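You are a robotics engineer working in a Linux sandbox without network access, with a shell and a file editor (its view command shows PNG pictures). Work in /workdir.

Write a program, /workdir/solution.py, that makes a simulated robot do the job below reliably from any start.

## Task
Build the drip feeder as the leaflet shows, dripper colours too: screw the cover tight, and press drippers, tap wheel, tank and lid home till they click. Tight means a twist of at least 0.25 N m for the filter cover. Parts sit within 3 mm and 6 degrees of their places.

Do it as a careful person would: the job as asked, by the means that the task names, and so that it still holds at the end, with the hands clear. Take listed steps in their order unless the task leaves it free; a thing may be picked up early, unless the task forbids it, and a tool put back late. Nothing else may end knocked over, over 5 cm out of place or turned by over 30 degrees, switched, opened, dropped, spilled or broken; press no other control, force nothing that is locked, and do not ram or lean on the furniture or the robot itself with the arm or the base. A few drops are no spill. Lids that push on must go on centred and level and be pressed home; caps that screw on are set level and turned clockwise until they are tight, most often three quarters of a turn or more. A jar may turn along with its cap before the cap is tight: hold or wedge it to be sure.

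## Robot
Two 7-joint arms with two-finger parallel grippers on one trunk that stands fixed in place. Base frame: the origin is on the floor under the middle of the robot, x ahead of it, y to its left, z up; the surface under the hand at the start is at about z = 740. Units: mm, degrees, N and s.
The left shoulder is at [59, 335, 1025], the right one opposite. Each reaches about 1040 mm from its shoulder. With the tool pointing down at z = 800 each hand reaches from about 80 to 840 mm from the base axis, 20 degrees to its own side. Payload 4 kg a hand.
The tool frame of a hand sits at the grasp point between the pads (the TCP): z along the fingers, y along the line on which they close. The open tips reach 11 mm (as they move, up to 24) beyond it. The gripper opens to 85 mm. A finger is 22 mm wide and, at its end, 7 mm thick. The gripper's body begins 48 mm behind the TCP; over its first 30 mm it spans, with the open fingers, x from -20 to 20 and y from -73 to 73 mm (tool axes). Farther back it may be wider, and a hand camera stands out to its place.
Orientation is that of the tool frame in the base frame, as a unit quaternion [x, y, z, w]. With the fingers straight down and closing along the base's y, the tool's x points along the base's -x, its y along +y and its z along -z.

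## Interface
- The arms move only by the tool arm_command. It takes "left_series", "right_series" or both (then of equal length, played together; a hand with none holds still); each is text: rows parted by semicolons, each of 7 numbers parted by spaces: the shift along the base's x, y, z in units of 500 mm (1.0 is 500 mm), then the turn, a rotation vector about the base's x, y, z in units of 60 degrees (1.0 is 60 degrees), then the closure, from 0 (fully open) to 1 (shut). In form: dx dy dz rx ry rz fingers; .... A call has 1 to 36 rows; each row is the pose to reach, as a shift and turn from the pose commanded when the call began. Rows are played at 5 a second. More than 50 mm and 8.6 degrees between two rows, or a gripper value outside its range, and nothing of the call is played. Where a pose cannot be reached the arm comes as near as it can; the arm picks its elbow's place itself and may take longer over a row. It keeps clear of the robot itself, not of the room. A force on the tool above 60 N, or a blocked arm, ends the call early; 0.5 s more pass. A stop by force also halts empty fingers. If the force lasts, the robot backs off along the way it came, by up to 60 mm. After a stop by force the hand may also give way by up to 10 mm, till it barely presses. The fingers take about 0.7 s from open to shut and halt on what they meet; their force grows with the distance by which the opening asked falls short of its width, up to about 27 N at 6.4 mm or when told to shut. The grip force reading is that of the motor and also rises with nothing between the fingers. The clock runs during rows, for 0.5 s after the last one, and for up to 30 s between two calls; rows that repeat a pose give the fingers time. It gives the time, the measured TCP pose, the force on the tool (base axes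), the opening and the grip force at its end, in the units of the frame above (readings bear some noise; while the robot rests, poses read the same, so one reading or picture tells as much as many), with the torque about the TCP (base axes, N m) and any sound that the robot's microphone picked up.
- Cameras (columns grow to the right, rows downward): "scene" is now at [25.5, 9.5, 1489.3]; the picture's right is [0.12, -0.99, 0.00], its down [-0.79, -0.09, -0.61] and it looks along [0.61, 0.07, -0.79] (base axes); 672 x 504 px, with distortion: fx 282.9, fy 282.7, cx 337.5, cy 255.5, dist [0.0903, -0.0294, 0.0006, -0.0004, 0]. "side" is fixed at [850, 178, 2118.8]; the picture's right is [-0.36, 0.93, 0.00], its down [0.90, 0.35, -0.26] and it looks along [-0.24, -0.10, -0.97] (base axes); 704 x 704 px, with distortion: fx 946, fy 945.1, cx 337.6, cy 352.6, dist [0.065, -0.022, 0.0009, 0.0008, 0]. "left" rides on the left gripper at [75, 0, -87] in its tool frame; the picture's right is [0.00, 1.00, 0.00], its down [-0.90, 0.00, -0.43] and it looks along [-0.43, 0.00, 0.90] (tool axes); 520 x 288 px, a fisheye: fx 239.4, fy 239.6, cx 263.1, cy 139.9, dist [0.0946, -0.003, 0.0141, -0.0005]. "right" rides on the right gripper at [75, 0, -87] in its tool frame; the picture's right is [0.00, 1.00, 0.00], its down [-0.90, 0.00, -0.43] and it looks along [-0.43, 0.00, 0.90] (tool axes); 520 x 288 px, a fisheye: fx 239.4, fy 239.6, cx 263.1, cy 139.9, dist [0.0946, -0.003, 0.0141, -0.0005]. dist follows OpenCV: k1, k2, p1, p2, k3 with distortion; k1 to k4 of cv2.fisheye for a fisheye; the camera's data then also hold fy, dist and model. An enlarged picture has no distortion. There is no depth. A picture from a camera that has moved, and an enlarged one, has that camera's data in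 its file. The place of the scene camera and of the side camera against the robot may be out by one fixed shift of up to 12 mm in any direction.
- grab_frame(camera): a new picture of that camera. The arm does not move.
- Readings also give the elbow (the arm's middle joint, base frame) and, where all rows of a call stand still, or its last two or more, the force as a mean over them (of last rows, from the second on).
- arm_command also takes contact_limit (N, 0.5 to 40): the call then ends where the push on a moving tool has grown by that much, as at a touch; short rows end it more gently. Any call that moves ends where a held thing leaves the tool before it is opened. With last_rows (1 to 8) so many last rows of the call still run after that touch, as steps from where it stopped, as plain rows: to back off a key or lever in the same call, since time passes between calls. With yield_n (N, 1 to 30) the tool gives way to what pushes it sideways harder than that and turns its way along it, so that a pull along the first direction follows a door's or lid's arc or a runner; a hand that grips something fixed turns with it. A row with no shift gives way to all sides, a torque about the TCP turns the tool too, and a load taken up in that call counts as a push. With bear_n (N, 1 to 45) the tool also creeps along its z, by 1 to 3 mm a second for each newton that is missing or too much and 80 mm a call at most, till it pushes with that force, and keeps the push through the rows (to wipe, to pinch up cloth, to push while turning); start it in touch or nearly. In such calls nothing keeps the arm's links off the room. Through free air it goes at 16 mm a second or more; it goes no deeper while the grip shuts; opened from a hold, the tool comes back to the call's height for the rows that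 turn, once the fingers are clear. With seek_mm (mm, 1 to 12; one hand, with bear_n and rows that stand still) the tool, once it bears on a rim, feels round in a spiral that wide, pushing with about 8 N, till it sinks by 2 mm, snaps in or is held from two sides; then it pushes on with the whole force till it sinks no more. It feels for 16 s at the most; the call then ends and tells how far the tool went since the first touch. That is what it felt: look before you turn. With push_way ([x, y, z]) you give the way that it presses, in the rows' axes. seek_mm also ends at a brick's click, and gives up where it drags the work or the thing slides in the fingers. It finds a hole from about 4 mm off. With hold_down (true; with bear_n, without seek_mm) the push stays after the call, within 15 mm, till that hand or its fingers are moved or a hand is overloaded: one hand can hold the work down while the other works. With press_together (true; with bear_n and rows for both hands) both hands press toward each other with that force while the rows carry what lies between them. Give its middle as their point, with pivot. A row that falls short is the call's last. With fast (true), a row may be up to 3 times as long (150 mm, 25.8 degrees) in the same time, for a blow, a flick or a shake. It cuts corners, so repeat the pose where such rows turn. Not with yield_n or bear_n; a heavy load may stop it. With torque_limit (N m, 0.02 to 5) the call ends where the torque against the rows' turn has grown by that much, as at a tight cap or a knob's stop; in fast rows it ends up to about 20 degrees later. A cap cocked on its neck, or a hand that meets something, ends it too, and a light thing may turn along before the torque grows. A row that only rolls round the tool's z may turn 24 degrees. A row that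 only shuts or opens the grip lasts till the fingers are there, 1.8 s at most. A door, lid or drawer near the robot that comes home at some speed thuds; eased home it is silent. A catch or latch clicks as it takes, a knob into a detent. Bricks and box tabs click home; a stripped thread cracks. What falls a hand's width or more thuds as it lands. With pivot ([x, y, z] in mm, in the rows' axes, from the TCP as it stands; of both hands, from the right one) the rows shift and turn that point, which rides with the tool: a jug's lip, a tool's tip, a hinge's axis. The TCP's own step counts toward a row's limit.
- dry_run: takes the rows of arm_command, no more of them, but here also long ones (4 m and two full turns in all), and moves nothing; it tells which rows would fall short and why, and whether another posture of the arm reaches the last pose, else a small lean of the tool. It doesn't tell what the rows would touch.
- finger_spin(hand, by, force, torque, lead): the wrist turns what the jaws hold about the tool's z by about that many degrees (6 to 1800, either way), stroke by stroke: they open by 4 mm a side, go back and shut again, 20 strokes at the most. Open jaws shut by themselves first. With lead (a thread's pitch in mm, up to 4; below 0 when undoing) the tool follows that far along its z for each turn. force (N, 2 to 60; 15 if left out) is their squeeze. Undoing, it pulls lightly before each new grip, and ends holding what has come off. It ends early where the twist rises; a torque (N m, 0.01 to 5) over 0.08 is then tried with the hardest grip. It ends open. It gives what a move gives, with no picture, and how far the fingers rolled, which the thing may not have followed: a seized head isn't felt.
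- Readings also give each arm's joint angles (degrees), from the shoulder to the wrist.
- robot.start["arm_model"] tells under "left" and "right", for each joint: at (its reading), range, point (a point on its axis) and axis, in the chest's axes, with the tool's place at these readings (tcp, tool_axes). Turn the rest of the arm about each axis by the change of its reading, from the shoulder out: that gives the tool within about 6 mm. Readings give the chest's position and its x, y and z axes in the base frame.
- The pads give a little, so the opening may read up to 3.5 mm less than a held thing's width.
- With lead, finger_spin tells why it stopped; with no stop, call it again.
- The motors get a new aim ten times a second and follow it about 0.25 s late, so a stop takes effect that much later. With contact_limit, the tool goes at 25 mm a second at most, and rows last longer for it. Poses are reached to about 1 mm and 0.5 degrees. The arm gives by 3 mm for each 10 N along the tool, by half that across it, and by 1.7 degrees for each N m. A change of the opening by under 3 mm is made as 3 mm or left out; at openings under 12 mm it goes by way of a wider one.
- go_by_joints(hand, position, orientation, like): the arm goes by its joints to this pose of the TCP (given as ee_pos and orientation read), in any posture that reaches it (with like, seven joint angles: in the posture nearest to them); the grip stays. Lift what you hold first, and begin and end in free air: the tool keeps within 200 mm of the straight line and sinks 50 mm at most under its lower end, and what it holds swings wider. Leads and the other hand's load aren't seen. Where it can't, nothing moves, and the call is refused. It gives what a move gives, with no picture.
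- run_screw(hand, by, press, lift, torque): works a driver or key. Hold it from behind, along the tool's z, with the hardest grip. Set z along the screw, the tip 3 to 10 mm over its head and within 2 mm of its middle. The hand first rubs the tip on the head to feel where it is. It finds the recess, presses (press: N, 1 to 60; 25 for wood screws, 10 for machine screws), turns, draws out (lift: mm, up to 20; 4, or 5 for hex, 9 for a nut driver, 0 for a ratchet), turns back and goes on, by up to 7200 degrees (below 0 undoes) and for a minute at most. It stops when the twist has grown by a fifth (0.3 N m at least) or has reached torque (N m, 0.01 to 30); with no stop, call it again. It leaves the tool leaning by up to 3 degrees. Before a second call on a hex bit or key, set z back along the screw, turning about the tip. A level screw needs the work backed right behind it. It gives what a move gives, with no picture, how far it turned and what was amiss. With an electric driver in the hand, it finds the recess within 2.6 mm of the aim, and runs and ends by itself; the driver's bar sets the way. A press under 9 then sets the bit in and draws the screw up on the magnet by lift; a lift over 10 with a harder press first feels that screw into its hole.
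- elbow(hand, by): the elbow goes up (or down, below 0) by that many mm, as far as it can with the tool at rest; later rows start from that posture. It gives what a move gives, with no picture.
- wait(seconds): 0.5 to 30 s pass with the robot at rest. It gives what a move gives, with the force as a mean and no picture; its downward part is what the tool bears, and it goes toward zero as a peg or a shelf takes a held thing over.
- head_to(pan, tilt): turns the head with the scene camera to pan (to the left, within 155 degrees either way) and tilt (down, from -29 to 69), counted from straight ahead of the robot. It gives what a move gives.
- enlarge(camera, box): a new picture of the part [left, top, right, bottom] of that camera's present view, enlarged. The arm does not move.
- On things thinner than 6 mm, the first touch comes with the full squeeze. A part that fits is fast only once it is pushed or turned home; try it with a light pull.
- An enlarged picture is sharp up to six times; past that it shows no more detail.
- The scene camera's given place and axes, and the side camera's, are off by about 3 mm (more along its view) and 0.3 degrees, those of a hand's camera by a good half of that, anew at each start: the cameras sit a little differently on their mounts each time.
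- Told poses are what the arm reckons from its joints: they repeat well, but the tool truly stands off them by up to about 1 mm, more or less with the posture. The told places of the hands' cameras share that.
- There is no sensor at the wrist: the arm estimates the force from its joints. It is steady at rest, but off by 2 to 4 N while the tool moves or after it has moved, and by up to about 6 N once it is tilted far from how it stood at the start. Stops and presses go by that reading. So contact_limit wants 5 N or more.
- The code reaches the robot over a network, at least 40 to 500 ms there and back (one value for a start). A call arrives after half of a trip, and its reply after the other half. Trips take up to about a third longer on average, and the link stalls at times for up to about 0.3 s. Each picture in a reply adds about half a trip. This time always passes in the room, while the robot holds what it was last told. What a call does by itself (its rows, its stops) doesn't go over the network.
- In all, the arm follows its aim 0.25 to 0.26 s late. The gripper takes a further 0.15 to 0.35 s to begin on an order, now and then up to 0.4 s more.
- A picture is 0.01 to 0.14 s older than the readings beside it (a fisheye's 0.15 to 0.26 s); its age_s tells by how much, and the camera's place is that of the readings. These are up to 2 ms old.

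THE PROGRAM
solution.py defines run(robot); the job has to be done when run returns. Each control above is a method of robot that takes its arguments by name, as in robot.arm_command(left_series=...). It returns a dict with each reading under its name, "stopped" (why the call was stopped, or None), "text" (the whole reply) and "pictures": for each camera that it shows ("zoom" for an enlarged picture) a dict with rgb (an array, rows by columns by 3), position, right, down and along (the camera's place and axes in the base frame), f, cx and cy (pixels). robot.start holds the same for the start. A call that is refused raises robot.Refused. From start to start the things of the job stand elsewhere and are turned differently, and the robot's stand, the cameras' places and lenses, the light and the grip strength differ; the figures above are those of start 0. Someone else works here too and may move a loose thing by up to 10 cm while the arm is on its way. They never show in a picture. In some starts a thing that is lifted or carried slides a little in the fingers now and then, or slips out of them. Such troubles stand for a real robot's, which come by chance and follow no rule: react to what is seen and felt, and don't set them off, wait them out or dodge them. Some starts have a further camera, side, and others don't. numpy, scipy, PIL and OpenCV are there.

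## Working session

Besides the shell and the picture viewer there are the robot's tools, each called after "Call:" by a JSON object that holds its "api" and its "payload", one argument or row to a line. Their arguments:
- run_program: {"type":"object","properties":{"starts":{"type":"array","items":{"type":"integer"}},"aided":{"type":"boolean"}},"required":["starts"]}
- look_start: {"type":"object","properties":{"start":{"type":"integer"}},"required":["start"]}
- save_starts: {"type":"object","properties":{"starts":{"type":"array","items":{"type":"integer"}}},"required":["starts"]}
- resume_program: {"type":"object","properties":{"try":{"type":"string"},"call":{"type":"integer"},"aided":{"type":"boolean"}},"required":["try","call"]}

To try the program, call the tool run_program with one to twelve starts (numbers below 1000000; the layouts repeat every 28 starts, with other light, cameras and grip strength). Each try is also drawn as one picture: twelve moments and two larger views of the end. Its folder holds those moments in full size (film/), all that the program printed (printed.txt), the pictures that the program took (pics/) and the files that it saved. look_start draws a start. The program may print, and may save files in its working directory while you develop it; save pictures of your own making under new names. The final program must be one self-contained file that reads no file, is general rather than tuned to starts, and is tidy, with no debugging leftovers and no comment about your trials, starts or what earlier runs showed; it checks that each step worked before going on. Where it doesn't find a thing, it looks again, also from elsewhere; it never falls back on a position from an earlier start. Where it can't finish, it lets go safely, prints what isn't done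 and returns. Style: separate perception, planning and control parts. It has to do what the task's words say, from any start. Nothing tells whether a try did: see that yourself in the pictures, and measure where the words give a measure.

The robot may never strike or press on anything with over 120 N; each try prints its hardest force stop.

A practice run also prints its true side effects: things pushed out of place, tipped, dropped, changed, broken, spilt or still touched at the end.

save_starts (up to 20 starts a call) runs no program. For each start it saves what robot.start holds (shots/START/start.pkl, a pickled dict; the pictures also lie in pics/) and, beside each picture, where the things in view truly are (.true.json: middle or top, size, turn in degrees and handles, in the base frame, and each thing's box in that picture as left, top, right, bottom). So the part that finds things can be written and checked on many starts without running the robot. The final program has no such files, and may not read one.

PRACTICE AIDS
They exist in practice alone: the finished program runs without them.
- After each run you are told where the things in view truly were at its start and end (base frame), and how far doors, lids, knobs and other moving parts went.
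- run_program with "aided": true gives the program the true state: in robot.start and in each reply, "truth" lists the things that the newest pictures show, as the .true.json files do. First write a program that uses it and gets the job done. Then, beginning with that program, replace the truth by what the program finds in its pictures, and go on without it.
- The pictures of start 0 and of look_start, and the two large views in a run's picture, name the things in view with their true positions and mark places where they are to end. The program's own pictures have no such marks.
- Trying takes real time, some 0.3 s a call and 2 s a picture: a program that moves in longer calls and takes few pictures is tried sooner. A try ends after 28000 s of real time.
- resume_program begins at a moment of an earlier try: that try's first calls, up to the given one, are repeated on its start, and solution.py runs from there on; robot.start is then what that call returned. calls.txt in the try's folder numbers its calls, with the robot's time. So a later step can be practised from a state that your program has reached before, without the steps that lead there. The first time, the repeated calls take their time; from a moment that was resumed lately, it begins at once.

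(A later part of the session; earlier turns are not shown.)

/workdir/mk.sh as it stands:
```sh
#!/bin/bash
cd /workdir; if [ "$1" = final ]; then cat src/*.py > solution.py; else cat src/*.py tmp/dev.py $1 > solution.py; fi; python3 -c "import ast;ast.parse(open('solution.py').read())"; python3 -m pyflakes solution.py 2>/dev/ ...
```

```bash
cd /workdir
./mk.sh; cat src/a_geometry.py; sed -n 1,300p src/c_perception.py
```

```text
import itertools
import re
from collections import Counter
from dataclasses import dataclass, field, replace
from functools import cache, cached_property

import cv2
import numpy as np
from scipy import ndimage
from scipy.spatial.transform import Rotation

# ----------------------------------------------------------------------------------------
# Geometry helpers (mm and degrees, base frame)
# ----------------------------------------------------------------------------------------

X, Y, UP = np.eye(3)


def vec(*values):
    return np.array(values, float)


def norm(v):
    return np.sqrt(np.einsum("...i,...i", v, v))


def unit(v):
    v = np.asarray(v, float)
    return v / np.maximum(norm(v), 1e-9)[..., None]


def cross(a, b):
    return a[..., [1, 2, 0]] * b[..., [2, 0, 1]] - a[..., [2, 0, 1]] * b[..., [1, 2, 0]]


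def turns(vectors):
    """Rotation matrix (or a stack of them) of a rotation vector."""
    return Rotation.from_rotvec(vectors, degrees=True).as_matrix()


def turn(axis, degrees):
    return turns(np.asarray(degrees, float)[..., None] * axis)


def rotvec(matrix):
    return Rotation.from_matrix(matrix).as_rotvec(degrees=True)


def angle_between(a, b):
    return np.degrees(np.arccos(np.clip(np.sum(unit(a) * unit(b), -1), -1, 1)))


def turn_between(a, b):
    """The angle of the rotation between two sets of axes (or stacks of them)."""
    return np.degrees(np.arccos(np.clip(((a * b).sum((-2, -1)) - 1) / 2, -1, 1)))


def heading(degrees):
    return vec(np.cos(np.radians(degrees)), np.sin(np.radians(degrees)), 0)


def basis(axis):
    """Two unit vectors square to the axis and to each other; the first is level."""
    first = unit(cross(UP, axis)) if abs(axis[2]) < 0.9999 else unit(cross(axis, X))
    return first, cross(axis, first)


def align(a, b):
    """The shortest rotation that takes direction a to direction b."""
    pivot = cross(a, b)
    return turn(unit(pivot) if norm(pivot) > 1e-9 else basis(a)[0], angle_between(a, b))


def circle(centre, axis, radius, count):
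    """Points on a circle and the stretch of it that each stands for."""
    first, second = basis(axis)
    angles = (np.arange(count)[:, None] + 0.5) * 2 * np.pi / count
    return (centre + radius * (np.cos(angles) * first + np.sin(angles) * second),
            (np.cos(angles) * second - np.sin(angles) * first) * radius * 2 * np.pi / count)


def segment(start, end, spacing):
    """Points along a line and the stretch of it that each stands for."""
    count = max(int(norm(end - start) / spacing), 1)
    shares = (np.arange(count)[:, None] + 0.5) / count
    return start + shares * (end - start), np.tile((end - start) / count, (count, 1))


def limbs(start, end, radii, eye, spacing):
    """The two lines that bound a rod or a cone as the eye sees it; none if it looks along it."""
    axis = unit(end - start)
    level = (eye - start) @ axis
    outward = eye - start - level * axis
    facing = (radii[0] + (radii[1] - radii[0]) * level / norm(end - start)) / max(norm(outward), 1e-6)
    if abs(facing) > 0.97:
        return []
    ways = [facing * unit(outward) + side * np.sqrt(1 - facing ** 2) * cross(axis, unit(outward)) for side in (-1, 1)]
    return [segment(start + radii[0] * way, end + radii[1] * way, spacing) for way in ways]


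def lattice(first, second, step):
    """Points `step` apart all over the parallelogram that reaches out by both vectors, either way."""
    a, b = (np.outer(np.linspace(-1, 1, 2 * round(norm(reach) / step) + 1), reach) for reach in (first, second))
    return (a[:, None] + b).reshape(-1, 3)


def join(curves):
    return tuple(np.vstack(column) for column in zip(*curves))


@dataclass
class Frame:
    """A rigid pose: origin p and axes R (as columns)."""
    p: np.ndarray
    R: np.ndarray

    def to_world(self, points):
        return np.asarray(points, float) @ self.R.T + self.p

    def to_local(self, points):
        return (np.asarray(points, float) - self.p) @ self.R

    def shifted(self, by):
        return Frame(self.p + by, self.R)

    def turned(self, rotation, about):
        return Frame(about + rotation @ (self.p - about), rotation @ self.R)

    def moved(self, motion):
        return motion @ self

    def __matmul__(self, other):
        return Frame(self.to_world(other.p), self.R @ other.R)

    def inverse(self):
        return Frame(-self.R.T @ self.p, self.R.T)

    def is_near(self, other, distance, degrees):
        return norm(self.p - other.p) < distance and turn_between(self.R, other.R) < degrees


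def tool_axes(yaw, lean=0.0):
    """Fingers down, leaning towards the heading `yaw`, with the camera on the far side."""
    return turn(UP, yaw) @ turn(Y, -lean) @ np.diag([1.0, -1.0, -1.0])


# ----------------------------------------------------------------------------------------
# Perception: pictures, paints and edges
# ----------------------------------------------------------------------------------------

# Middle and spread of each paint in (log red/green, log blue/green, log brightness).
PAINTS = {
    "table": ((-0.23, 0.10, 4.7), (0.06, 0.07, 0.6)),
    "wood": ((0.28, -0.55, 5.0), (0.09, 0.14, 0.6)),
    "cloth": ((0.14, -0.29, 4.8), (0.05, 0.05, 0.5)),
    "red": ((1.15, -0.2, 4.8), (0.3, 0.2, 0.6)),
    "orange": ((1.05, -0.9, 4.8), (0.22, 0.33, 0.6)),
    "green": ((-0.8, -0.75, 4.5), (0.25, 0.25, 0.6)),
    "blue": ((-0.48, 0.58, 4.7), (0.17, 0.17, 0.6)),
    "yellow": ((0.28, -1.85, 5.2), (0.13, 0.5, 0.5)),
    "white": ((0.02, -0.09, 5.15), (0.07, 0.08, 0.35)),
    "black": ((0.05, -0.05, 3.8), (0.08, 0.09, 0.35)),
}
BLENDS = {"grey": ("white", "black", "cloth"), "warm": ("red", "orange")}
KIN = {"red": "warm", "orange": "warm"}   # paints that shade into each other in a cloth's folds
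SHEEN = {"black": "grey"}                 # how a glossy paint may look
FABRICS = ("cloth", "white", "wood", "orange", "red")
CLEAR_EDGE = 0.014
LEAST_SCORE, GOOD_SCORE = 0.3, 0.6


class View:
    """A pinhole picture and the place it was taken from."""

    def __init__(self, rgb, frame, focal, middle):
        self.rgb, self.frame, self.focal, self.middle = rgb, frame, focal, middle
        self.size = vec(*rgb.shape[1::-1])

    @classmethod
    def of(cls, picture):
        axes = Rotation.from_matrix(np.array([picture[key] for key in ("right", "down", "along")]).T)
        return cls(np.asarray(picture["rgb"]), Frame(vec(*picture["position"]), axes.as_matrix()),
                   float(picture["f"]), vec(picture["cx"], picture["cy"]))

    @classmethod
    def mosaic(cls, tiles):
        """One view out of several that were taken from the same place."""
        focal = min(tile.focal for tile in tiles)
        low = np.min([-tile.middle / tile.focal for tile in tiles], 0) * focal
        high = np.max([(tile.size - tile.middle) / tile.focal for tile in tiles], 0) * focal
        rgb = np.zeros((*(high - low).astype(int)[::-1], 3), np.uint8)
        for tile in tiles:
            scale = focal / tile.focal
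            mapping = np.c_[scale * np.eye(2), -low - scale * tile.middle]
            cv2.warpAffine(tile.rgb, mapping, rgb.shape[1::-1], rgb, borderMode=cv2.BORDER_TRANSPARENT)
        return cls(rgb, tiles[0].frame, focal, -low)

    @property
    def eye(self):
        return self.frame.p

    def project(self, points):
        local = self.frame.to_local(points)
        return local[..., :2] / np.maximum(local[..., 2:], 1) * self.focal + self.middle

    def shows(self, points, margin=0.0):
        pixels = self.project(points)
        return ((pixels > margin) & (pixels < self.size - 1 - margin)).all(-1)

    def on_level(self, pixel, z):
        ray = self.frame.R @ np.r_[(pixel - self.middle) / self.focal, 1]
        return self.eye + ray * (z - self.eye[2]) / min(ray[2], -0.05)

    def scale(self, point):
        """Pixels to a millimetre at this point."""
        return self.focal / max(self.frame.to_local(point)[2], 1)

    @cached_property
    def smooth(self):
        return cv2.GaussianBlur(self.rgb.astype(np.float32), (0, 0), 0.8)

    @cached_property
    def paints(self):
        """For each paint, how likely each pixel is to show it."""
        red, green, blue = cv2.split(np.log(self.smooth + 10))
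        tones = red - green, blue - green, np.maximum(np.maximum(red, green), blue)
        odds = {name: np.square(np.square(1 / (1 + sum(np.square((tone - mean) / spread) for tone, mean, spread
                                                       in zip(tones, *paint)) / 5))) / float(np.prod(paint[1]))
                for name, paint in PAINTS.items()}
        total = sum(odds.values()) + 1e-3
        paints = {name: value / total * self.rgb.any(2) for name, value in odds.items()}
        return paints | {name: sum(paints[one] for one in blend) for name, blend in BLENDS.items()}

    def sample(self, image, pixels):
        grid = np.atleast_3d(pixels).astype(np.float32)
        return cv2.remap(image, grid[..., 0], grid[..., 1], cv2.INTER_LINEAR, borderMode=cv2.BORDER_REPLICATE)

    def cover(self, hulls, grow=0):
        """Mask of the pixels covered by these convex hulls."""
        mask = np.zeros(self.rgb.shape[:2], np.uint8)
        for hull in hulls:
            fill_hull(mask, self.project(hull), 1)
        return cv2.dilate(mask, np.ones((2 * grow + 1,) * 2, np.uint8)) > 0

    def edge_offsets(self, pixels, normals, reach, breadth):
        """How far along each normal the nearest clear edge lies, and how strong it is over `breadth` pixels."""
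        steps = np.arange(-np.ceil(reach) - 1.5, np.ceil(reach) + 1.6, 0.5)
        lines = pixels[:, None] + steps[:, None] * normals[:, None]
        sideways = np.linspace(-0.5, 0.5, int(breadth / 2) + 2)[:, None, None, None] * breadth * normals[:, None, ::-1] * vec(1, -1)
        profile = sum(self.sample(self.smooth, lines + aside) for aside in sideways) / len(sideways)
        slope = (profile[:, 4:] - profile[:, :-4]) / 2
        tone = profile.mean(1, keepdims=True)
        strength = norm(contrast(slope, tone))
        before, here, after, steps = strength[:, :-2], strength[:, 1:-1], strength[:, 2:], steps[3:-3]
        merit = np.minimum(here, 0.05 + here / 3) * np.exp(-(steps / reach) ** 2) * (here >= before) * (here > after)
        pick = np.arange(len(pixels)), merit.argmax(1)
        bend = np.minimum(before[pick] - 2 * here[pick] + after[pick], -1e-9)
        offsets = steps[pick[1]] + np.clip(0.25 * (before[pick] - after[pick]) / bend, -0.25, 0.25)
        return offsets, here[pick] * (merit[pick] > 0)


def contrast(slope, tone):
    """A colour slope against the colour around it; a change of hue counts for more than one of light."""
    shading = (slope * unit(tone)).sum(-1, keepdims=True) * unit(tone)
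    return (shading + 2.5 * (slope - shading)) / (norm(tone)[..., None] + 40)


def edge_field(rgb):
    """At each pixel the edge's direction as (cos, sin) of twice its angle, times its clearness."""
    across, down = (contrast(cv2.Sobel(rgb, -1, *order, scale=1 / 8), rgb) for order in ((1, 0), (0, 1)))
    twice = np.dstack([(across ** 2 - down ** 2).sum(-1), 2 * (across * down).sum(-1)])
    clearness = np.clip(np.sqrt(norm(twice)) / CLEAR_EDGE / 2 - 0.3, 0, 1)
    return cv2.GaussianBlur((unit(twice) * clearness[..., None]).astype(np.float32), (0, 0), 0.7)


def fill_hull(canvas, pixels, value):
    corners = cv2.convexHull(np.clip(np.round(pixels * 16), -1e6, 1e6).astype(np.int32))
    cv2.fillConvexPoly(canvas, corners, value, shift=4)


def blobs(mask, least_area):
    """Middle, lower corner and upper corner of each large enough blob, largest first."""
    _, _, stats, middles = cv2.connectedComponentsWithStats(mask.astype(np.uint8))
    order = [i for i in np.argsort(-stats[:, 4]) if i and stats[i, 4] >= least_area]
    return [(middles[i], stats[i, :2], stats[i, :2] + stats[i, 2:4]) for i in order]


# ----------------------------------------------------------------------------------------
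# Perception: matching and fitting models
# ----------------------------------------------------------------------------------------

def match_things(view, things, low, high, cell, unsure=None):
    """Slide each thing, level, to where it fits best in a box of the picture, and score it.

    The picture is shrunk by `cell`. The paint of the pixels `unsure` tells nothing.
    """
    size = np.maximum(((high - low) / cell).astype(int), 1)

    def shrunk(image):
        crop = cv2.warpAffine(image, np.c_[np.eye(2), -low], (size * cell).astype(int), borderMode=cv2.BORDER_REPLICATE)
        return cv2.resize(crop, size, interpolation=cv2.INTER_AREA)

    def overlap(image, template):
        return cv2.matchTemplate(image, template.astype(np.float32), cv2.TM_CCORR)

    doubt = 0 if unsure is None else shrunk(unsure.astype(np.float32))
    paints = {paint: shrunk(view.paints[paint]) * (1 - doubt) for _, paint in things[0].patches(view.eye)
              if paint != "hollow"}
    edges, matched = edge_field(shrunk(view.smooth)), []
    for thing in things:
        patches = [(view.project(hull) / cell, paint) for hull, paint in thing.patches(view.eye)]
        spread = np.vstack([pixels for pixels, _ in patches])
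        origin = spread.min(0) - 3
        canvas = np.zeros(np.minimum(spread.max(0) + 4 - origin, size).astype(int)[::-1], np.uint8)
        labels = {paint: i + 1 for i, (_, paint) in enumerate(patches)}
        for pixels, paint in patches:
            fill_hull(canvas, pixels - origin, labels[paint])
        masks = {paint: canvas == labels[paint] for paint in paints}
        band = (cv2.dilate(canvas, np.ones((5, 5), np.uint8)) > 0) & (canvas == 0)
        painted = sum(overlap(paints[paint] + 0.2 * doubt, mask) for paint, mask in masks.items())
        painted /= sum(mask.sum() for mask in masks.values()) + 2 * overlap(paints[thing.colour], band) + 1

        pixels, normals, lengths = draw_outline(view, *thing.outline(view.eye))
        spots = np.clip(np.round(pixels / cell - origin).astype(int), 0, np.array(canvas.shape[::-1]) - 1)
        lines = np.zeros((*canvas.shape, 2))
        np.add.at(lines, tuple(spots.T[::-1]), doubled(normals) * lengths[:, None] / lengths.sum())

        _, score, _, at = cv2.minMaxLoc((painted + 0.15) * (overlap(edges, lines) + 0.15))
        pixel = view.project(thing.centre) + low + (np.array(at) + 0.5 - origin) * cell - 0.5
        shift = view.on_level(pixel, thing.centre[2]) - thing.centre
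        matched.append(replace(thing.moved(Frame(shift, np.eye(3))), score=score))
    return sorted(matched, key=lambda thing: -thing.score)


def draw_outline(view, points, stretches):
    """Pixels, normals and lengths in the picture of an outline's samples."""
    pixels = view.project(points)
    along = 100 * (view.project(points + stretches / 100) - pixels)
    return pixels, unit(along)[:, ::-1] * vec(1, -1), norm(along)


def crowding(pixels, normals, lengths, breadth):
    """For each sample of an outline, how many of its lines run along there, less than `breadth` pixels aside."""
    across, along = (np.abs((pixels * ways).sum(1)[:, None] - ways @ pixels.T) for ways in (normals, normals[:, ::-1] * vec(1, -1)))
    return np.maximum(((across < breadth) * np.clip(1 - along / (lengths + 1e-6), 0, 1)).sum(1), 1)


def doubled(normals):
    """Directions as (cos, sin) of twice their angle, so that opposite ones are alike."""
    return np.c_[normals ** 2 @ (1, -1), 2 * normals.prod(1)]


def slide_outline(view, thing, blockers, shifts, spins):
    """Move a thing by the one of the shifts and the one of the spins that put its outline most on edges."""
    points, stretches = unhidden(*thing.outline(view.eye), view.eye, blockers)
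    points, stretches = points[view.shows(points)], stretches[view.shows(points)]
    if not len(points):
        return thing
    lines = doubled(draw_outline(view, points, stretches)[1])
    edges = cv2.GaussianBlur(edge_field(view.smooth), (0, 0), 0.5 * view.scale(thing.centre))
    motions = [Frame(thing.centre - spin @ thing.centre, spin) for spin in spins]
    merits = np.array([(view.sample(edges, view.project(motion.to_world(points) + shifts[:, None])) * lines).sum((1, 2))
                       for motion in motions])
    spin, shift = np.unravel_index(merits.argmax(), merits.shape)
    return thing.moved(motions[spin].shifted(shifts[shift]))


@dataclass
class Fit:
    """A fitted thing with the lengths (mm) of its visible outline that do and do not lie on edges."""
    thing: object
    hit: float
    missed: float

    @property
    def support(self):
        return self.hit / (self.hit + self.missed + 1e-9)


def fit_edges(view, thing, spreads, reach, blockers=(), axes=np.eye(3)):
    """Move a thing till its outline lies on the picture's edges.

    `spreads` tell how far it is expected to shift (mm) along and turn (degrees) about the axes,
    `reach` how far from the outline (pixels) edges are sought at first.
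    """
    stiffness = 1 / np.square(np.r_[spreads[:3], np.radians(spreads[3:])] + 1e-5)
    total, scale = np.zeros(6), view.scale(thing.centre)
    for turn_number, span in enumerate(np.r_[reach, np.geomspace(reach, max(2, 0.5 * scale), 5)]):
        if turn_number % 4 == 0:
            points, stretches = unhidden(*thing.outline(view.eye), view.eye, blockers)
            points, stretches = points[view.shows(points, 3)], stretches[view.shows(points, 3)]
            if len(points) < 12:
                return Fit(thing, 0.0, 1.0)
        pixels, normals, lengths = draw_outline(view, points, stretches)
        offsets, strength = view.edge_offsets(pixels, normals, span, np.clip(1.8 * scale, 2.6, 11))
        local = view.frame.to_local(points)
        gain = np.c_[normals, -(normals * local[:, :2]).sum(1) / local[:, 2]] * view.focal / local[:, 2:]
        gain = gain @ view.frame.R.T
        rows = np.c_[gain @ axes, cross(points - thing.centre, gain) @ axes]
        clear = np.clip(strength / CLEAR_EDGE - 0.4, 0, 1)
        trust, step = clear * np.minimum(lengths / lengths.mean(), 1), np.zeros(6)
        for tolerance in (span, span / 2, span / 3):
            weights = trust / (1 + ((offsets - rows @ step) / tolerance) ** 2) ** 2 / span
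            step = np.linalg.solve((rows.T * weights) @ rows + np.diag(stiffness),
                                   rows.T @ (weights * offsets) - stiffness * total)
        total += step
        spin = Rotation.from_rotvec(axes @ step[3:]).as_matrix()
        motion = Frame(thing.centre + axes @ step[:3] - spin @ thing.centre, spin)
        thing, points, stretches = thing.moved(motion), motion.to_world(points), stretches @ spin.T
    hits = clear * np.exp(-((offsets - rows @ step) / (0.6 * span)) ** 4)
    lengths = lengths / crowding(pixels, normals, lengths, span) / scale
    return Fit(thing, hits @ lengths, (1 - hits) @ lengths)


def find_camera_error(view, gripper):
    """How far (tool axes) a hand's camera truly sits from its told place, by where it sees the pads."""
    fit = fit_edges(view, gripper, (5, 5, 5, 0, 0, 0), 5 * view.scale(gripper.centre))
    return -gripper.tool.to_local(fit.thing.centre) if fit.support > 0.5 else None


def paint_share(view, part, unsure):
    """How much of a part's picture has the paint that it should have; unsure pixels count little."""
    patches = [(view.project(hull), paint) for hull, paint in part.patches(view.eye)]
    spread = np.vstack([pixels for pixels, _ in patches])
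    low, high = np.clip([spread.min(0), spread.max(0) + 2], 0, view.size).astype(int)
    canvas, window = np.zeros((high - low)[::-1] + 1, np.uint8), np.s_[low[1]:high[1], low[0]:high[0]]
    for label, (pixels, _) in enumerate(patches):
        fill_hull(canvas, pixels - low, label + 1)
    shares = [np.where(unsure[window], 0.2, view.paints[SHEEN.get(paint, paint)][window])[canvas[:-1, :-1] == label + 1]
              for label, (_, paint) in enumerate(patches) if paint != "hollow"]
    return float(np.concatenate(shares + [[0]]).mean())


# ----------------------------------------------------------------------------------------
# Perception: finding the fixtures, the leaflet's colours and the parts
# ----------------------------------------------------------------------------------------

GRID_LOW, GRID_HIGH, GRID_CELL = vec(120, -960), vec(1200, 960), 4.0


def level_grid(view):
    """The pixels that show a grid over the plane of the table's top."""
    x, y = np.meshgrid(*(np.arange(low, high, GRID_CELL) for low, high in zip(GRID_LOW, GRID_HIGH)), indexing="ij")
    points = np.stack([x, y, np.full(x.shape, TABLE_Z)], -1)
```

Call:
{"api": "run_program", "payload": {
  "starts": [100,101,102,103,104,105,106,107,108,109,110,111],
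  "aided": true
}}

```text
start 100: the program ran to its end; ended at 894 s after 391 calls; force stops 0; side effects: none; picture: runs/024_start100/film.png
truly, at the start (base frame, mm): filter screen middle [505.0, 295.0, 776.0], turned -90.0 degrees; orange seal middle [727.0, 36.0, 752.0], turned 65.0 degrees; filter cover middle [435.0, 400.0, 770.0], turned 175.0 degrees; feed tank middle [696.0, 482.0, 772.0], turned 44.0 degrees; tank lid middle [707.0, 127.0, 763.0], turned -109.0 degrees; tap wheel middle [710.0, -127.0, 757.0], turned 73.0 degrees; red dripper middle [532.0, -280.0, 750.0], turned -65.0 degrees; green dripper middle [600.0, -175.0, 760.0], turned -32.0 degrees; blue dripper middle [565.0, -80.0, 773.0], turned -90.0 degrees; red dripper middle [537.0, -196.0, 760.0], turned -28.0 degrees; blue dripper middle [579.0, -220.0, 760.0], turned 115.0 degrees; green dripper middle [470.0, -260.0, 750.0], turned 115.0 degrees; feeder base middle [557.0, 110.0, 780.0], turned -90.0 degrees; plywood board middle [590.0, 110.0, 755.0], turned -90.0 degrees; straining cloth middle [570.0, -401.0, 760.0], its own corners [[536.0, -345.0, 741.0], [521.0, -445.0, 741.0], [592.0, -480.0, 741.0], [628.0, -305.0, 741.0]], 29% lying open
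truly, at the end (base frame, mm): filter screen middle [592.0, 155.0, 792.0], turned -81.0 degrees; orange seal middle [593.0, 155.0, 819.0], turned -7.0 degrees; filter cover middle [593.0, 155.0, 820.0], turned -159.0 degrees; feed tank middle [593.0, 155.0, 890.0], turned -149.0 degrees; tank lid middle [593.0, 155.0, 954.0], turned -129.0 degrees; tap wheel middle [593.0, 50.0, 797.0], turned 83.0 degrees; red dripper middle [519.0, 210.0, 794.0], turned 59.0 degrees; green dripper middle [519.0, 10.0, 794.0], turned 150.0 degrees; blue dripper middle [519.0, 130.0, 794.0], turned -90.0 degrees; red dripper middle [519.0, 90.0, 794.0], turned -115.0 degrees; blue dripper middle [519.0, 50.0, 794.0], turned -105.0 degrees; green dripper middle [519.0, 170.0, 794.0], turned 179.0 degrees; straining cloth middle [570.0, -401.0, 760.0], its own corners [[536.0, -345.0, 741.0], [521.0, -445.0, 741.0], [592.0, -480.0, 741.0], [628.0, -305.0, 741.0]], 29% lying open
The drip feeder is built.

start 101: the program ran to its end; ended at 1025 s after 430 calls; force stops 0; side effects: none; picture: runs/024_start101/film.png
truly, at the start (base frame, mm): filter screen middle [505.0, 245.0, 776.0], turned -90.0 degrees; orange seal middle [673.0, 57.0, 756.0], turned 22.0 degrees; filter cover middle [539.0, 412.0, 772.0], turned 96.0 degrees; feed tank middle [644.0, 427.0, 774.0], turned 100.0 degrees; tank lid middle [699.0, 252.0, 763.0], turned -149.0 degrees; tap wheel middle [714.0, -257.0, 757.0], turned -49.0 degrees; red dripper middle [538.0, -167.0, 760.0], turned -35.0 degrees; green dripper middle [438.0, -308.0, 750.0], turned 36.0 degrees; blue dripper middle [551.0, -327.0, 750.0], turned -84.0 degrees; red dripper middle [515.0, -304.0, 750.0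], turned 155.0 degrees; blue dripper middle [427.0, -13.0, 750.0], turned -123.0 degrees; green dripper middle [561.0, -266.0, 760.0], turned 64.0 degrees; feeder base middle [557.0, 60.0, 780.0], turned -90.0 degrees; plywood board middle [590.0, 60.0, 755.0], turned -90.0 degrees
truly, at the end (base frame, mm): filter screen middle [593.0, 105.0, 792.0], turned -79.0 degrees; orange seal middle [592.0, 106.0, 819.0], turned 13.0 degrees; filter cover middle [593.0, 106.0, 820.0], turned -6.0 degrees; feed tank middle [593.0, 106.0, 890.0], turned -139.0 degrees; tank lid middle [593.0, 106.0, 954.0], turned 170.0 degrees; tap wheel middle [593.0, 1.0, 797.0], turned -20.0 degrees; red dripper middle [519.0, 41.0, 794.0], turned 166.0 degrees; green dripper middle [519.0, 121.0, 794.0], turned 180.0 degrees; blue dripper middle [519.0, 81.0, 794.0], turned -122.0 degrees; red dripper middle [519.0, 161.0, 794.0], turned -153.0 degrees; blue dripper middle [519.0, 1.0, 794.0], turned -118.0 degrees; green dripper middle [519.0, -39.0, 794.0], turned -162.0 degrees; straining cloth middle [570.0, -451.0, 760.0], its own corners [[536.0, -395.0, 741.0], [521.0, -495.0, 741.0], [592.0, -530.0, 741.0], [628.0, -355.0, 741.0]], 29% lying open
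The drip feeder is built.

start 102: the program ran to its end; ended at 959 s after 436 calls; force stops 0; side effects: none; picture: runs/024_start102/film.png
truly, at the start (base frame, mm): filter screen middle [516.0, 334.0, 776.0], turned -103.0 degrees; orange seal middle [715.0, -34.0, 756.0], turned 161.0 degrees; filter cover middle [430.0, 291.0, 769.0], turned 166.0 degrees; feed tank middle [651.0, 509.0, 767.0], turned -98.0 degrees; tank lid middle [710.0, 47.0, 763.0], turned -166.0 degrees; tap wheel middle [654.0, -329.0, 757.0], turned 16.0 degrees; red dripper middle [565.0, -235.0, 773.0], turned -90.0 degrees; green dripper middle [489.0, -384.0, 750.0], turned -93.0 degrees; blue dripper middle [435.0, -54.0, 750.0], turned -116.0 degrees; red dripper middle [533.0, -367.0, 750.0], turned -32.0 degrees; blue dripper middle [562.0, -323.0, 760.0], turned 107.0 degrees; green dripper middle [539.0, -196.0, 760.0], turned -25.0 degrees; feeder base middle [557.0, 10.0, 780.0], turned -90.0 degrees; plywood board middle [590.0, 10.0, 755.0], turned -90.0 degrees
truly, at the end (base frame, mm): filter screen middle [592.0, 56.0, 792.0], turned -102.0 degrees; orange seal middle [593.0, 56.0, 819.0], turned 120.0 degrees; filter cover middle [592.0, 55.0, 820.0], turned 90.0 degrees; feed tank middle [592.0, 55.0, 890.0], turned 88.0 degrees; tank lid middle [592.0, 55.0, 954.0], turned -176.0 degrees; tap wheel middle [592.0, -50.0, 797.0], turned 17.0 degrees; red dripper middle [518.0, 110.0, 794.0], turned -51.0 degrees; green dripper middle [518.0, 70.0, 794.0], turned -176.0 degrees; blue dripper middle [518.0, -50.0, 794.0], turned -35.0 degrees; red dripper middle [518.0, -10.0, 794.0], turned -59.0 degrees; blue dripper middle [518.0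, 30.0, 794.0], turned 24.0 degrees; green dripper middle [518.0, -90.0, 794.0], turned -74.0 degrees; straining cloth middle [570.0, -501.0, 760.0], its own corners [[538.0, -449.0, 741.0], [521.0, -545.0, 741.0], [592.0, -580.0, 741.0], [628.0, -405.0, 741.0]], 29% lying open
The drip feeder is built.

start 103: the program ran to its end; ended at 820 s after 400 calls; force stops 0; side effects: none; picture: runs/024_start103/film.png
truly, at the start (base frame, mm): filter screen middle [555.0, 245.0, 776.0], turned -90.0 degrees; orange seal middle [739.0, 79.0, 756.0], turned -40.0 degrees; filter cover middle [519.0, 374.0, 774.0], turned 77.0 degrees; feed tank middle [809.0, 358.0, 767.0], turned -8.0 degrees; tank lid middle [738.0, 197.0, 763.0], turned 54.0 degrees; tap wheel middle [753.0, -205.0, 757.0], turned 174.0 degrees; red dripper middle [479.0, -62.0, 750.0], turned -97.0 degrees; green dripper middle [637.0, -302.0, 750.0], turned -119.0 degrees; blue dripper middle [581.0, -236.0, 760.0], turned -166.0 degrees; red dripper middle [588.0, -315.0, 750.0], turned -54.0 degrees; blue dripper middle [572.0, -99.0, 760.0], turned 84.0 degrees; green dripper middle [508.0, -312.0, 750.0], turned -4.0 degrees; feeder base middle [607.0, 60.0, 780.0], turned -90.0 degrees; straining cloth middle [620.0, -451.0, 760.0], its own corners [[586.0, -395.0, 741.0], [571.0, -495.0, 741.0], [642.0, -530.0, 741.0], [678.0, -355.0, 741.0]], 29% lying open; plywood board middle [640.0, 60.0, 755.0], turned -90.0 degrees
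truly, at the end (base frame, mm): filter screen middle [644.0, 105.0, 792.0], turned -60.0 degrees; orange seal middle [643.0, 105.0, 819.0], turned -80.0 degrees; filter cover middle [643.0, 105.0, 820.0], turned 50.0 degrees; feed tank middle [643.0, 105.0, 890.0], turned 34.0 degrees; tank lid middle [643.0, 105.0, 954.0], turned 54.0 degrees; tap wheel middle [642.0, 0.0, 797.0], turned -176.0 degrees; red dripper middle [569.0, 160.0, 794.0], turned -121.0 degrees; green dripper middle [568.0, -40.0, 794.0], turned -14.0 degrees; blue dripper middle [568.0, 0.0, 794.0], turned -106.0 degrees; red dripper middle [569.0, 40.0, 794.0], turned 24.0 degrees; blue dripper middle [569.0, 80.0, 794.0], turned -28.0 degrees; green dripper middle [569.0, 120.0, 794.0], turned -151.0 degrees; straining cloth middle [620.0, -451.0, 760.0], its own corners [[586.0, -395.0, 741.0], [571.0, -495.0, 741.0], [642.0, -530.0, 741.0], [678.0, -355.0, 741.0]], 29% lying open
The drip feeder is built.

start 104: the program ran to its end; ended at 842 s after 394 calls; force stops 0; side effects: none; picture: runs/024_start104/film.png
truly, at the start (base frame, mm): filter screen middle [531.0, 265.0, 776.0], turned 92.0 degrees; orange seal middle [696.0, -22.0, 756.0], turned -124.0 degrees; filter cover middle [497.0, 345.0, 774.0], turned 119.0 degrees; feed tank middle [757.0, 303.0, 773.0], turned 60.0 degrees; tank lid middle [687.0, 117.0, 763.0], turned 126.0 degrees; tap wheel middle [673.0, -211.0, 757.0], turned -121.0 degrees; red dripper middle [446.0, -120.0, 750.0], turned -66.0 degrees; green dripper middle [442.0, -354.0, 750.0], turned 130.0 degrees; blue dripper middle [555.0, -316.0, 760.0], turned 35.0 degrees; red dripper middle [527.0, -148.0, 760.0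], turned 147.0 degrees; blue dripper middle [505.0, -235.0, 773.0], turned -90.0 degrees; green dripper middle [511.0, -379.0, 750.0], turned -124.0 degrees; feeder base middle [557.0, 10.0, 780.0], turned -90.0 degrees; plywood board middle [590.0, 10.0, 755.0], turned -90.0 degrees
truly, at the end (base frame, mm): filter screen middle [592.0, 55.0, 792.0], turned 63.0 degrees; orange seal middle [591.0, 55.0, 819.0], turned -144.0 degrees; filter cover middle [592.0, 55.0, 820.0], turned 66.0 degrees; feed tank middle [592.0, 55.0, 890.0], turned 59.0 degrees; tank lid middle [592.0, 55.0, 954.0], turned 126.0 degrees; tap wheel middle [593.0, -50.0, 797.0], turned -110.0 degrees; red dripper middle [519.0, -10.0, 794.0], turned -42.0 degrees; green dripper middle [518.0, 70.0, 794.0], turned 169.0 degrees; blue dripper middle [519.0, -50.0, 794.0], turned -111.0 degrees; red dripper middle [518.0, 110.0, 794.0], turned 157.0 degrees; blue dripper middle [519.0, 30.0, 794.0], turned -60.0 degrees; green dripper middle [519.0, -90.0, 794.0], turned -59.0 degrees; straining cloth middle [570.0, -501.0, 760.0], its own corners [[536.0, -445.0, 741.0], [521.0, -545.0, 741.0], [592.0, -580.0, 741.0], [628.0, -405.0, 741.0]], 29% lying open
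The drip feeder is built.

start 105: the program ran to its end; ended at 855 s after 415 calls; force stops 0; side effects: none; picture: runs/024_start105/film.png
truly, at the start (base frame, mm): filter screen middle [472.0, 320.0, 754.0], turned 88.0 degrees; orange seal middle [776.0, -71.0, 753.0], turned 27.0 degrees; filter cover middle [581.0, 387.0, 764.0], turned 109.0 degrees; feed tank middle [604.0, 283.0, 777.0], turned 90.0 degrees; tank lid middle [756.0, 230.0, 763.0], turned 90.0 degrees; tap wheel middle [670.0, -308.0, 757.0], turned 179.0 degrees; red dripper middle [613.0, -326.0, 760.0], turned -66.0 degrees; green dripper middle [587.0, -215.0, 760.0], turned -30.0 degrees; blue dripper middle [562.0, -143.0, 760.0], turned 70.0 degrees; red dripper middle [594.0, -384.0, 750.0], turned 146.0 degrees; blue dripper middle [569.0, -346.0, 750.0], turned -58.0 degrees; green dripper middle [490.0, -73.0, 750.0], turned 69.0 degrees; feeder base middle [607.0, 10.0, 780.0], turned -90.0 degrees; straining cloth middle [620.0, -501.0, 760.0], its own corners [[586.0, -445.0, 741.0], [571.0, -545.0, 741.0], [642.0, -580.0, 741.0], [678.0, -405.0, 741.0]], 29% lying open; plywood board middle [640.0, 10.0, 755.0], turned -90.0 degrees
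truly, at the end (base frame, mm): filter screen middle [643.0, 55.0, 792.0], turned 5.0 degrees; orange seal middle [644.0, 55.0, 819.0], turned -4.0 degrees; filter cover middle [643.0, 55.0, 820.0], turned 80.0 degrees; feed tank middle [643.0, 55.0, 890.0], turned 112.0 degrees; tank lid middle [643.0, 55.0, 954.0], turned 80.0 degrees; tap wheel middle [643.0, -50.0, 797.0], turned 178.0 degrees; red dripper middle [569.0, -10.0, 794.0], turned -74.0 degrees; green dripper middle [569.0, -90.0, 794.0], turned -113.0 degrees; blue dripper middle [569.0, -50.0, 794.0], turned -44.0 degrees; red dripper middle [569.0, 110.0, 794.0], turned 170.0 degrees; blue dripper middle [569.0, 30.0, 794.0], turned 141.0 degrees; green dripper middle [569.0, 70.0, 794.0], turned 79.0 degrees; straining cloth middle [620.0, -501.0, 760.0], its own corners [[586.0, -445.0, 741.0], [571.0, -545.0, 741.0], [642.0, -580.0, 741.0], [678.0, -405.0, 741.0]], 29% lying open
The drip feeder is built.

start 106: the program ran to its end; ended at 1069 s after 440 calls; force stops 0; side effects: none; picture: runs/024_start106/film.png
truly, at the start (base frame, mm): filter screen middle [505.0, 195.0, 776.0], turned -90.0 degrees; orange seal middle [700.0, 217.0, 756.0], turned -97.0 degrees; filter cover middle [436.0, 321.0, 770.0], turned 23.0 degrees; feed tank middle [791.0, 418.0, 767.0], turned -119.0 degrees; tank lid middle [689.0, 120.0, 763.0], turned 46.0 degrees; tap wheel middle [641.0, -326.0, 757.0], turned 79.0 degrees; red dripper middle [429.0, -39.0, 750.0], turned 12.0 degrees; green dripper middle [525.0, -151.0, 760.0], turned 99.0 degrees; blue dripper middle [426.0, -98.0, 750.0], turned -1.0 degrees; red dripper middle [575.0, -357.0, 750.0], turned 106.0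 degrees; blue dripper middle [540.0, -253.0, 760.0], turned -10.0 degrees; green dripper middle [595.0, -248.0, 760.0], turned 11.0 degrees; feeder base middle [557.0, 10.0, 780.0], turned -90.0 degrees; plywood board middle [590.0, 10.0, 755.0], turned -90.0 degrees
truly, at the end (base frame, mm): filter screen middle [594.0, 54.0, 792.0], turned -90.0 degrees; orange seal middle [594.0, 54.0, 819.0], turned -125.0 degrees; filter cover middle [593.0, 55.0, 820.0], turned -44.0 degrees; feed tank middle [593.0, 55.0, 890.0], turned -21.0 degrees; tank lid middle [593.0, 55.0, 954.0], turned 37.0 degrees; tap wheel middle [593.0, -50.0, 797.0], turned 37.0 degrees; red dripper middle [519.0, 110.0, 794.0], turned 50.0 degrees; green dripper middle [519.0, 70.0, 794.0], turned -176.0 degrees; blue dripper middle [519.0, 30.0, 794.0], turned 79.0 degrees; red dripper middle [519.0, -10.0, 794.0], turned 140.0 degrees; blue dripper middle [519.0, -50.0, 794.0], turned -35.0 degrees; green dripper middle [519.0, -90.0, 794.0], turned -91.0 degrees; straining cloth middle [570.0, -501.0, 760.0], its own corners [[536.0, -445.0, 741.0], [521.0, -545.0, 741.0], [592.0, -580.0, 741.0], [628.0, -405.0, 741.0]], 29% lying open
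The drip feeder is built.

start 107: the program ran to its end; ended at 891 s after 395 calls; force stops 0; side effects: none; picture: runs/024_start107/film.png
truly, at the start (base frame, mm): filter screen middle [477.0, 45.0, 766.0], turned 103.0 degrees; orange seal middle [701.0, 268.0, 756.0], turned -107.0 degrees; filter cover middle [614.0, 386.0, 774.0], turned -165.0 degrees; feed tank middle [807.0, 504.0, 767.0], turned -120.0 degrees; tank lid middle [735.0, 179.0, 763.0], turned 95.0 degrees; tap wheel middle [660.0, -174.0, 757.0], turned 127.0 degrees; red dripper middle [528.0, -315.0, 750.0], turned -4.0 degrees; green dripper middle [490.0, -17.0, 750.0], turned 33.0 degrees; blue dripper middle [487.0, -62.0, 750.0], turned 177.0 degrees; red dripper middle [598.0, -299.0, 750.0], turned -166.0 degrees; blue dripper middle [588.0, -169.0, 760.0], turned -36.0 degrees; green dripper middle [588.0, -262.0, 760.0], turned 5.0 degrees; feeder base middle [607.0, 60.0, 780.0], turned -90.0 degrees; plywood board middle [640.0, 60.0, 755.0], turned -90.0 degrees
truly, at the end (base frame, mm): filter screen middle [644.0, 105.0, 792.0], turned 123.0 degrees; orange seal middle [644.0, 105.0, 819.0], turned -126.0 degrees; filter cover middle [643.0, 105.0, 820.0], turned 154.0 degrees; feed tank middle [643.0, 105.0, 890.0], turned -159.0 degrees; tank lid middle [643.0, 105.0, 954.0], turned 101.0 degrees; tap wheel middle [643.0, 0.0, 797.0], turned 118.0 degrees; red dripper middle [569.0, 160.0, 794.0], turned 69.0 degrees; green dripper middle [569.0, -40.0, 794.0], turned -61.0 degrees; blue dripper middle [569.0, 80.0, 794.0], turned -129.0 degrees; red dripper middle [569.0, 40.0, 794.0], turned -73.0 degrees; blue dripper middle [569.0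, 0.0, 794.0], turned -46.0 degrees; green dripper middle [569.0, 120.0, 794.0], turned 164.0 degrees; straining cloth middle [620.0, -451.0, 760.0], its own corners [[586.0, -395.0, 741.0], [571.0, -495.0, 741.0], [642.0, -530.0, 741.0], [678.0, -355.0, 741.0]], 29% lying open
The drip feeder is built.

start 108: the program ran to its end; ended at 947 s after 408 calls; force stops 0; side effects: df tank on the floor; picture: runs/024_start108/film.png
truly, at the start (base frame, mm): filter screen middle [641.0, 245.0, 776.0], turned -129.0 degrees; orange seal middle [798.0, 66.0, 756.0], turned -165.0 degrees; filter cover middle [566.0, 270.0, 774.0], turned 31.0 degrees; feed tank middle [752.0, 458.0, 767.0], turned -93.0 degrees; tank lid middle [798.0, -26.0, 763.0], turned 148.0 degrees; tap wheel middle [816.0, -277.0, 757.0], turned 128.0 degrees; red dripper middle [696.0, -331.0, 760.0], turned -22.0 degrees; green dripper middle [540.0, -142.0, 750.0], turned 65.0 degrees; blue dripper middle [626.0, -207.0, 760.0], turned 0.0 degrees; red dripper middle [670.0, -409.0, 750.0], turned -140.0 degrees; blue dripper middle [634.0, -325.0, 760.0], turned 20.0 degrees; green dripper middle [615.0, -416.0, 750.0], turned -117.0 degrees; feeder base middle [657.0, -40.0, 780.0], turned -90.0 degrees; plywood board middle [690.0, -40.0, 755.0], turned -90.0 degrees; straining cloth middle [670.0, -551.0, 760.0], its own corners [[636.0, -495.0, 741.0], [621.0, -595.0, 741.0], [692.0, -630.0, 741.0], [728.0, -455.0, 741.0]], 29% lying open
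truly, at the end (base frame, mm): filter screen middle [693.0, 5.0, 792.0], turned -109.0 degrees; orange seal middle [694.0, 5.0, 819.0], turned -155.0 degrees; filter cover middle [693.0, 5.0, 820.0], turned 57.0 degrees; feed tank middle [343.0, -107.0, 27.0], turned 146.0 degrees; tank lid middle [798.0, -26.0, 763.0], turned 148.0 degrees; tap wheel middle [693.0, -100.0, 797.0], turned 177.0 degrees; red dripper middle [619.0, 60.0, 794.0], turned 84.0 degrees; green dripper middle [619.0, 20.0, 794.0], turned 79.0 degrees; blue dripper middle [619.0, -20.0, 794.0], turned -137.0 degrees; red dripper middle [619.0, -60.0, 794.0], turned 179.0 degrees; blue dripper middle [619.0, -100.0, 794.0], turned -75.0 degrees; green dripper middle [619.0, -140.0, 794.0], turned 155.0 degrees; straining cloth middle [670.0, -551.0, 760.0], its own corners [[636.0, -495.0, 741.0], [621.0, -595.0, 741.0], [692.0, -630.0, 741.0], [728.0, -455.0, 741.0]], 29% lying open
Not done: feed tank, tank lid.

start 109: the program ran to its end; ended at 910 s after 396 calls; force stops 0; side effects: none; picture: runs/024_start109/film.png
truly, at the start (base frame, mm): filter screen middle [467.0, 285.0, 776.0], turned 90.0 degrees; orange seal middle [731.0, -17.0, 750.0], turned 168.0 degrees; filter cover middle [541.0, 337.0, 764.0], turned -75.0 degrees; feed tank middle [738.0, 292.0, 774.0], turned -46.0 degrees; tank lid middle [693.0, 59.0, 763.0], turned 93.0 degrees; tap wheel middle [664.0, -321.0, 757.0], turned -62.0 degrees; red dripper middle [533.0, -427.0, 750.0], turned -152.0 degrees; green dripper middle [540.0, -228.0, 760.0], turned 3.0 degrees; blue dripper middle [398.0, -106.0, 750.0], turned 20.0 degrees; red dripper middle [429.0, -150.0, 750.0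], turned -107.0 degrees; blue dripper middle [523.0, -365.0, 760.0], turned 139.0 degrees; green dripper middle [581.0, -402.0, 750.0], turned -31.0 degrees; feeder base middle [557.0, -40.0, 780.0], turned -90.0 degrees; plywood board middle [590.0, -40.0, 755.0], turned -90.0 degrees
truly, at the end (base frame, mm): filter screen middle [593.0, 5.0, 792.0], turned 91.0 degrees; orange seal middle [593.0, 6.0, 819.0], turned 114.0 degrees; filter cover middle [593.0, 5.0, 820.0], turned -151.0 degrees; feed tank middle [593.0, 5.0, 890.0], turned 138.0 degrees; tank lid middle [593.0, 5.0, 954.0], turned 63.0 degrees; tap wheel middle [593.0, -100.0, 797.0], turned -31.0 degrees; red dripper middle [519.0, 60.0, 794.0], turned 169.0 degrees; green dripper middle [519.0, -140.0, 794.0], turned 3.0 degrees; blue dripper middle [519.0, -20.0, 794.0], turned 25.0 degrees; red dripper middle [519.0, -60.0, 794.0], turned -58.0 degrees; blue dripper middle [519.0, -100.0, 794.0], turned -25.0 degrees; green dripper middle [519.0, 20.0, 794.0], turned 69.0 degrees; straining cloth middle [570.0, -551.0, 760.0], its own corners [[536.0, -495.0, 741.0], [521.0, -595.0, 741.0], [592.0, -630.0, 741.0], [628.0, -455.0, 741.0]], 29% lying open
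The drip feeder is built.

start 110: the program ran to its end; ended at 954 s after 410 calls; force stops 0; side effects: none; picture: runs/024_start110/film.png
truly, at the start (base frame, mm): filter screen middle [525.0, 318.0, 766.0], turned -16.0 degrees; orange seal middle [692.0, 54.0, 756.0], turned -163.0 degrees; filter cover middle [565.0, 231.0, 774.0], turned -2.0 degrees; feed tank middle [651.0, 358.0, 767.0], turned 7.0 degrees; tank lid middle [705.0, 145.0, 763.0], turned -90.0 degrees; tap wheel middle [666.0, -339.0, 757.0], turned 140.0 degrees; red dripper middle [527.0, -197.0, 760.0], turned 96.0 degrees; green dripper middle [424.0, -85.0, 750.0], turned 175.0 degrees; blue dripper middle [457.0, -414.0, 750.0], turned 1.0 degrees; red dripper middle [533.0, -317.0, 760.0], turned 139.0 degrees; blue dripper middle [526.0, -408.0, 750.0], turned 9.0 degrees; green dripper middle [539.0, -240.0, 760.0], turned -15.0 degrees; feeder base middle [557.0, -40.0, 780.0], turned -90.0 degrees; plywood board middle [590.0, -40.0, 755.0], turned -90.0 degrees; drip feeder leaflet middle [851.0, -30.0, 873.0], turned -90.0 degrees; straining cloth middle [570.0, -551.0, 760.0], its own corners [[536.0, -495.0, 741.0], [521.0, -595.0, 741.0], [592.0, -630.0, 741.0], [628.0, -455.0, 741.0]], 29% lying open
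truly, at the end (base frame, mm): filter screen middle [592.0, 5.0, 792.0], turned -46.0 degrees; orange seal middle [592.0, 6.0, 819.0], turned -164.0 degrees; filter cover middle [593.0, 5.0, 820.0], turned -21.0 degrees; feed tank middle [593.0, 5.0, 890.0], turned -61.0 degrees; tank lid middle [593.0, 5.0, 954.0], turned -100.0 degrees; tap wheel middle [593.0, -100.0, 797.0], turned 130.0 degrees; red dripper middle [519.0, 60.0, 794.0], turned 66.0 degrees; green dripper middle [519.0, 20.0, 794.0], turned -155.0 degrees; blue dripper middle [519.0, -100.0, 794.0], turned 159.0 degrees; red dripper middle [519.0, -60.0, 794.0], turned -59.0 degrees; blue dripper middle [519.0, -20.0, 794.0], turned 180.0 degrees; green dripper middle [519.0, -140.0, 794.0], turned 68.0 degrees; straining cloth middle [570.0, -551.0, 760.0], its own corners [[536.0, -495.0, 741.0], [521.0, -595.0, 741.0], [592.0, -630.0, 741.0], [628.0, -455.0, 741.0]], 29% lying open
The drip feeder is built.

start 111: the program ran to its end; ended at 821 s after 380 calls; force stops 0; side effects: none; picture: runs/024_start111/film.png
truly, at the start (base frame, mm): filter screen middle [529.0, 390.0, 754.0], turned 1.0 degrees; orange seal middle [691.0, -1.0, 756.0], turned -137.0 degrees; filter cover middle [431.0, 313.0, 769.0], turned 113.0 degrees; feed tank middle [655.0, 514.0, 767.0], turned -96.0 degrees; tank lid middle [688.0, 177.0, 763.0], turned -59.0 degrees; tap wheel middle [666.0, -304.0, 757.0], turned 164.0 degrees; red dripper middle [469.0, -367.0, 750.0], turned -67.0 degrees; green dripper middle [438.0, -88.0, 750.0], turned 98.0 degrees; blue dripper middle [495.0, -155.0, 760.0], turned 107.0 degrees; red dripper middle [583.0, -344.0, 750.0], turned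 147.0 degrees; blue dripper middle [505.0, -289.0, 773.0], turned 136.0 degrees; green dripper middle [548.0, -356.0, 750.0], turned 9.0 degrees; feeder base middle [557.0, 10.0, 780.0], turned -90.0 degrees; plywood board middle [590.0, 10.0, 755.0], turned -90.0 degrees; straining cloth middle [570.0, -501.0, 760.0], its own corners [[536.0, -445.0, 741.0], [521.0, -545.0, 741.0], [592.0, -580.0, 741.0], [628.0, -405.0, 741.0]], 29% lying open
truly, at the end (base frame, mm): filter screen middle [592.0, 55.0, 792.0], turned 36.0 degrees; orange seal middle [591.0, 54.0, 819.0], turned -125.0 degrees; filter cover middle [592.0, 55.0, 820.0], turned 46.0 degrees; feed tank middle [592.0, 55.0, 890.0], turned 67.0 degrees; tank lid middle [592.0, 55.0, 954.0], turned -49.0 degrees; tap wheel middle [592.0, -50.0, 797.0], turned 165.0 degrees; red dripper middle [518.0, 110.0, 794.0], turned 61.0 degrees; green dripper middle [518.0, -90.0, 794.0], turned 179.0 degrees; blue dripper middle [518.0, -50.0, 794.0], turned -34.0 degrees; red dripper middle [518.0, -10.0, 794.0], turned 160.0 degrees; blue dripper middle [518.0, 30.0, 794.0], turned 85.0 degrees; green dripper middle [518.0, 70.0, 794.0], turned 165.0 degrees; straining cloth middle [570.0, -501.0, 760.0], its own corners [[536.0, -445.0, 741.0], [521.0, -545.0, 741.0], [592.0, -580.0, 741.0], [628.0, -405.0, 741.0]], 29% lying open
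The drip feeder is built.
```

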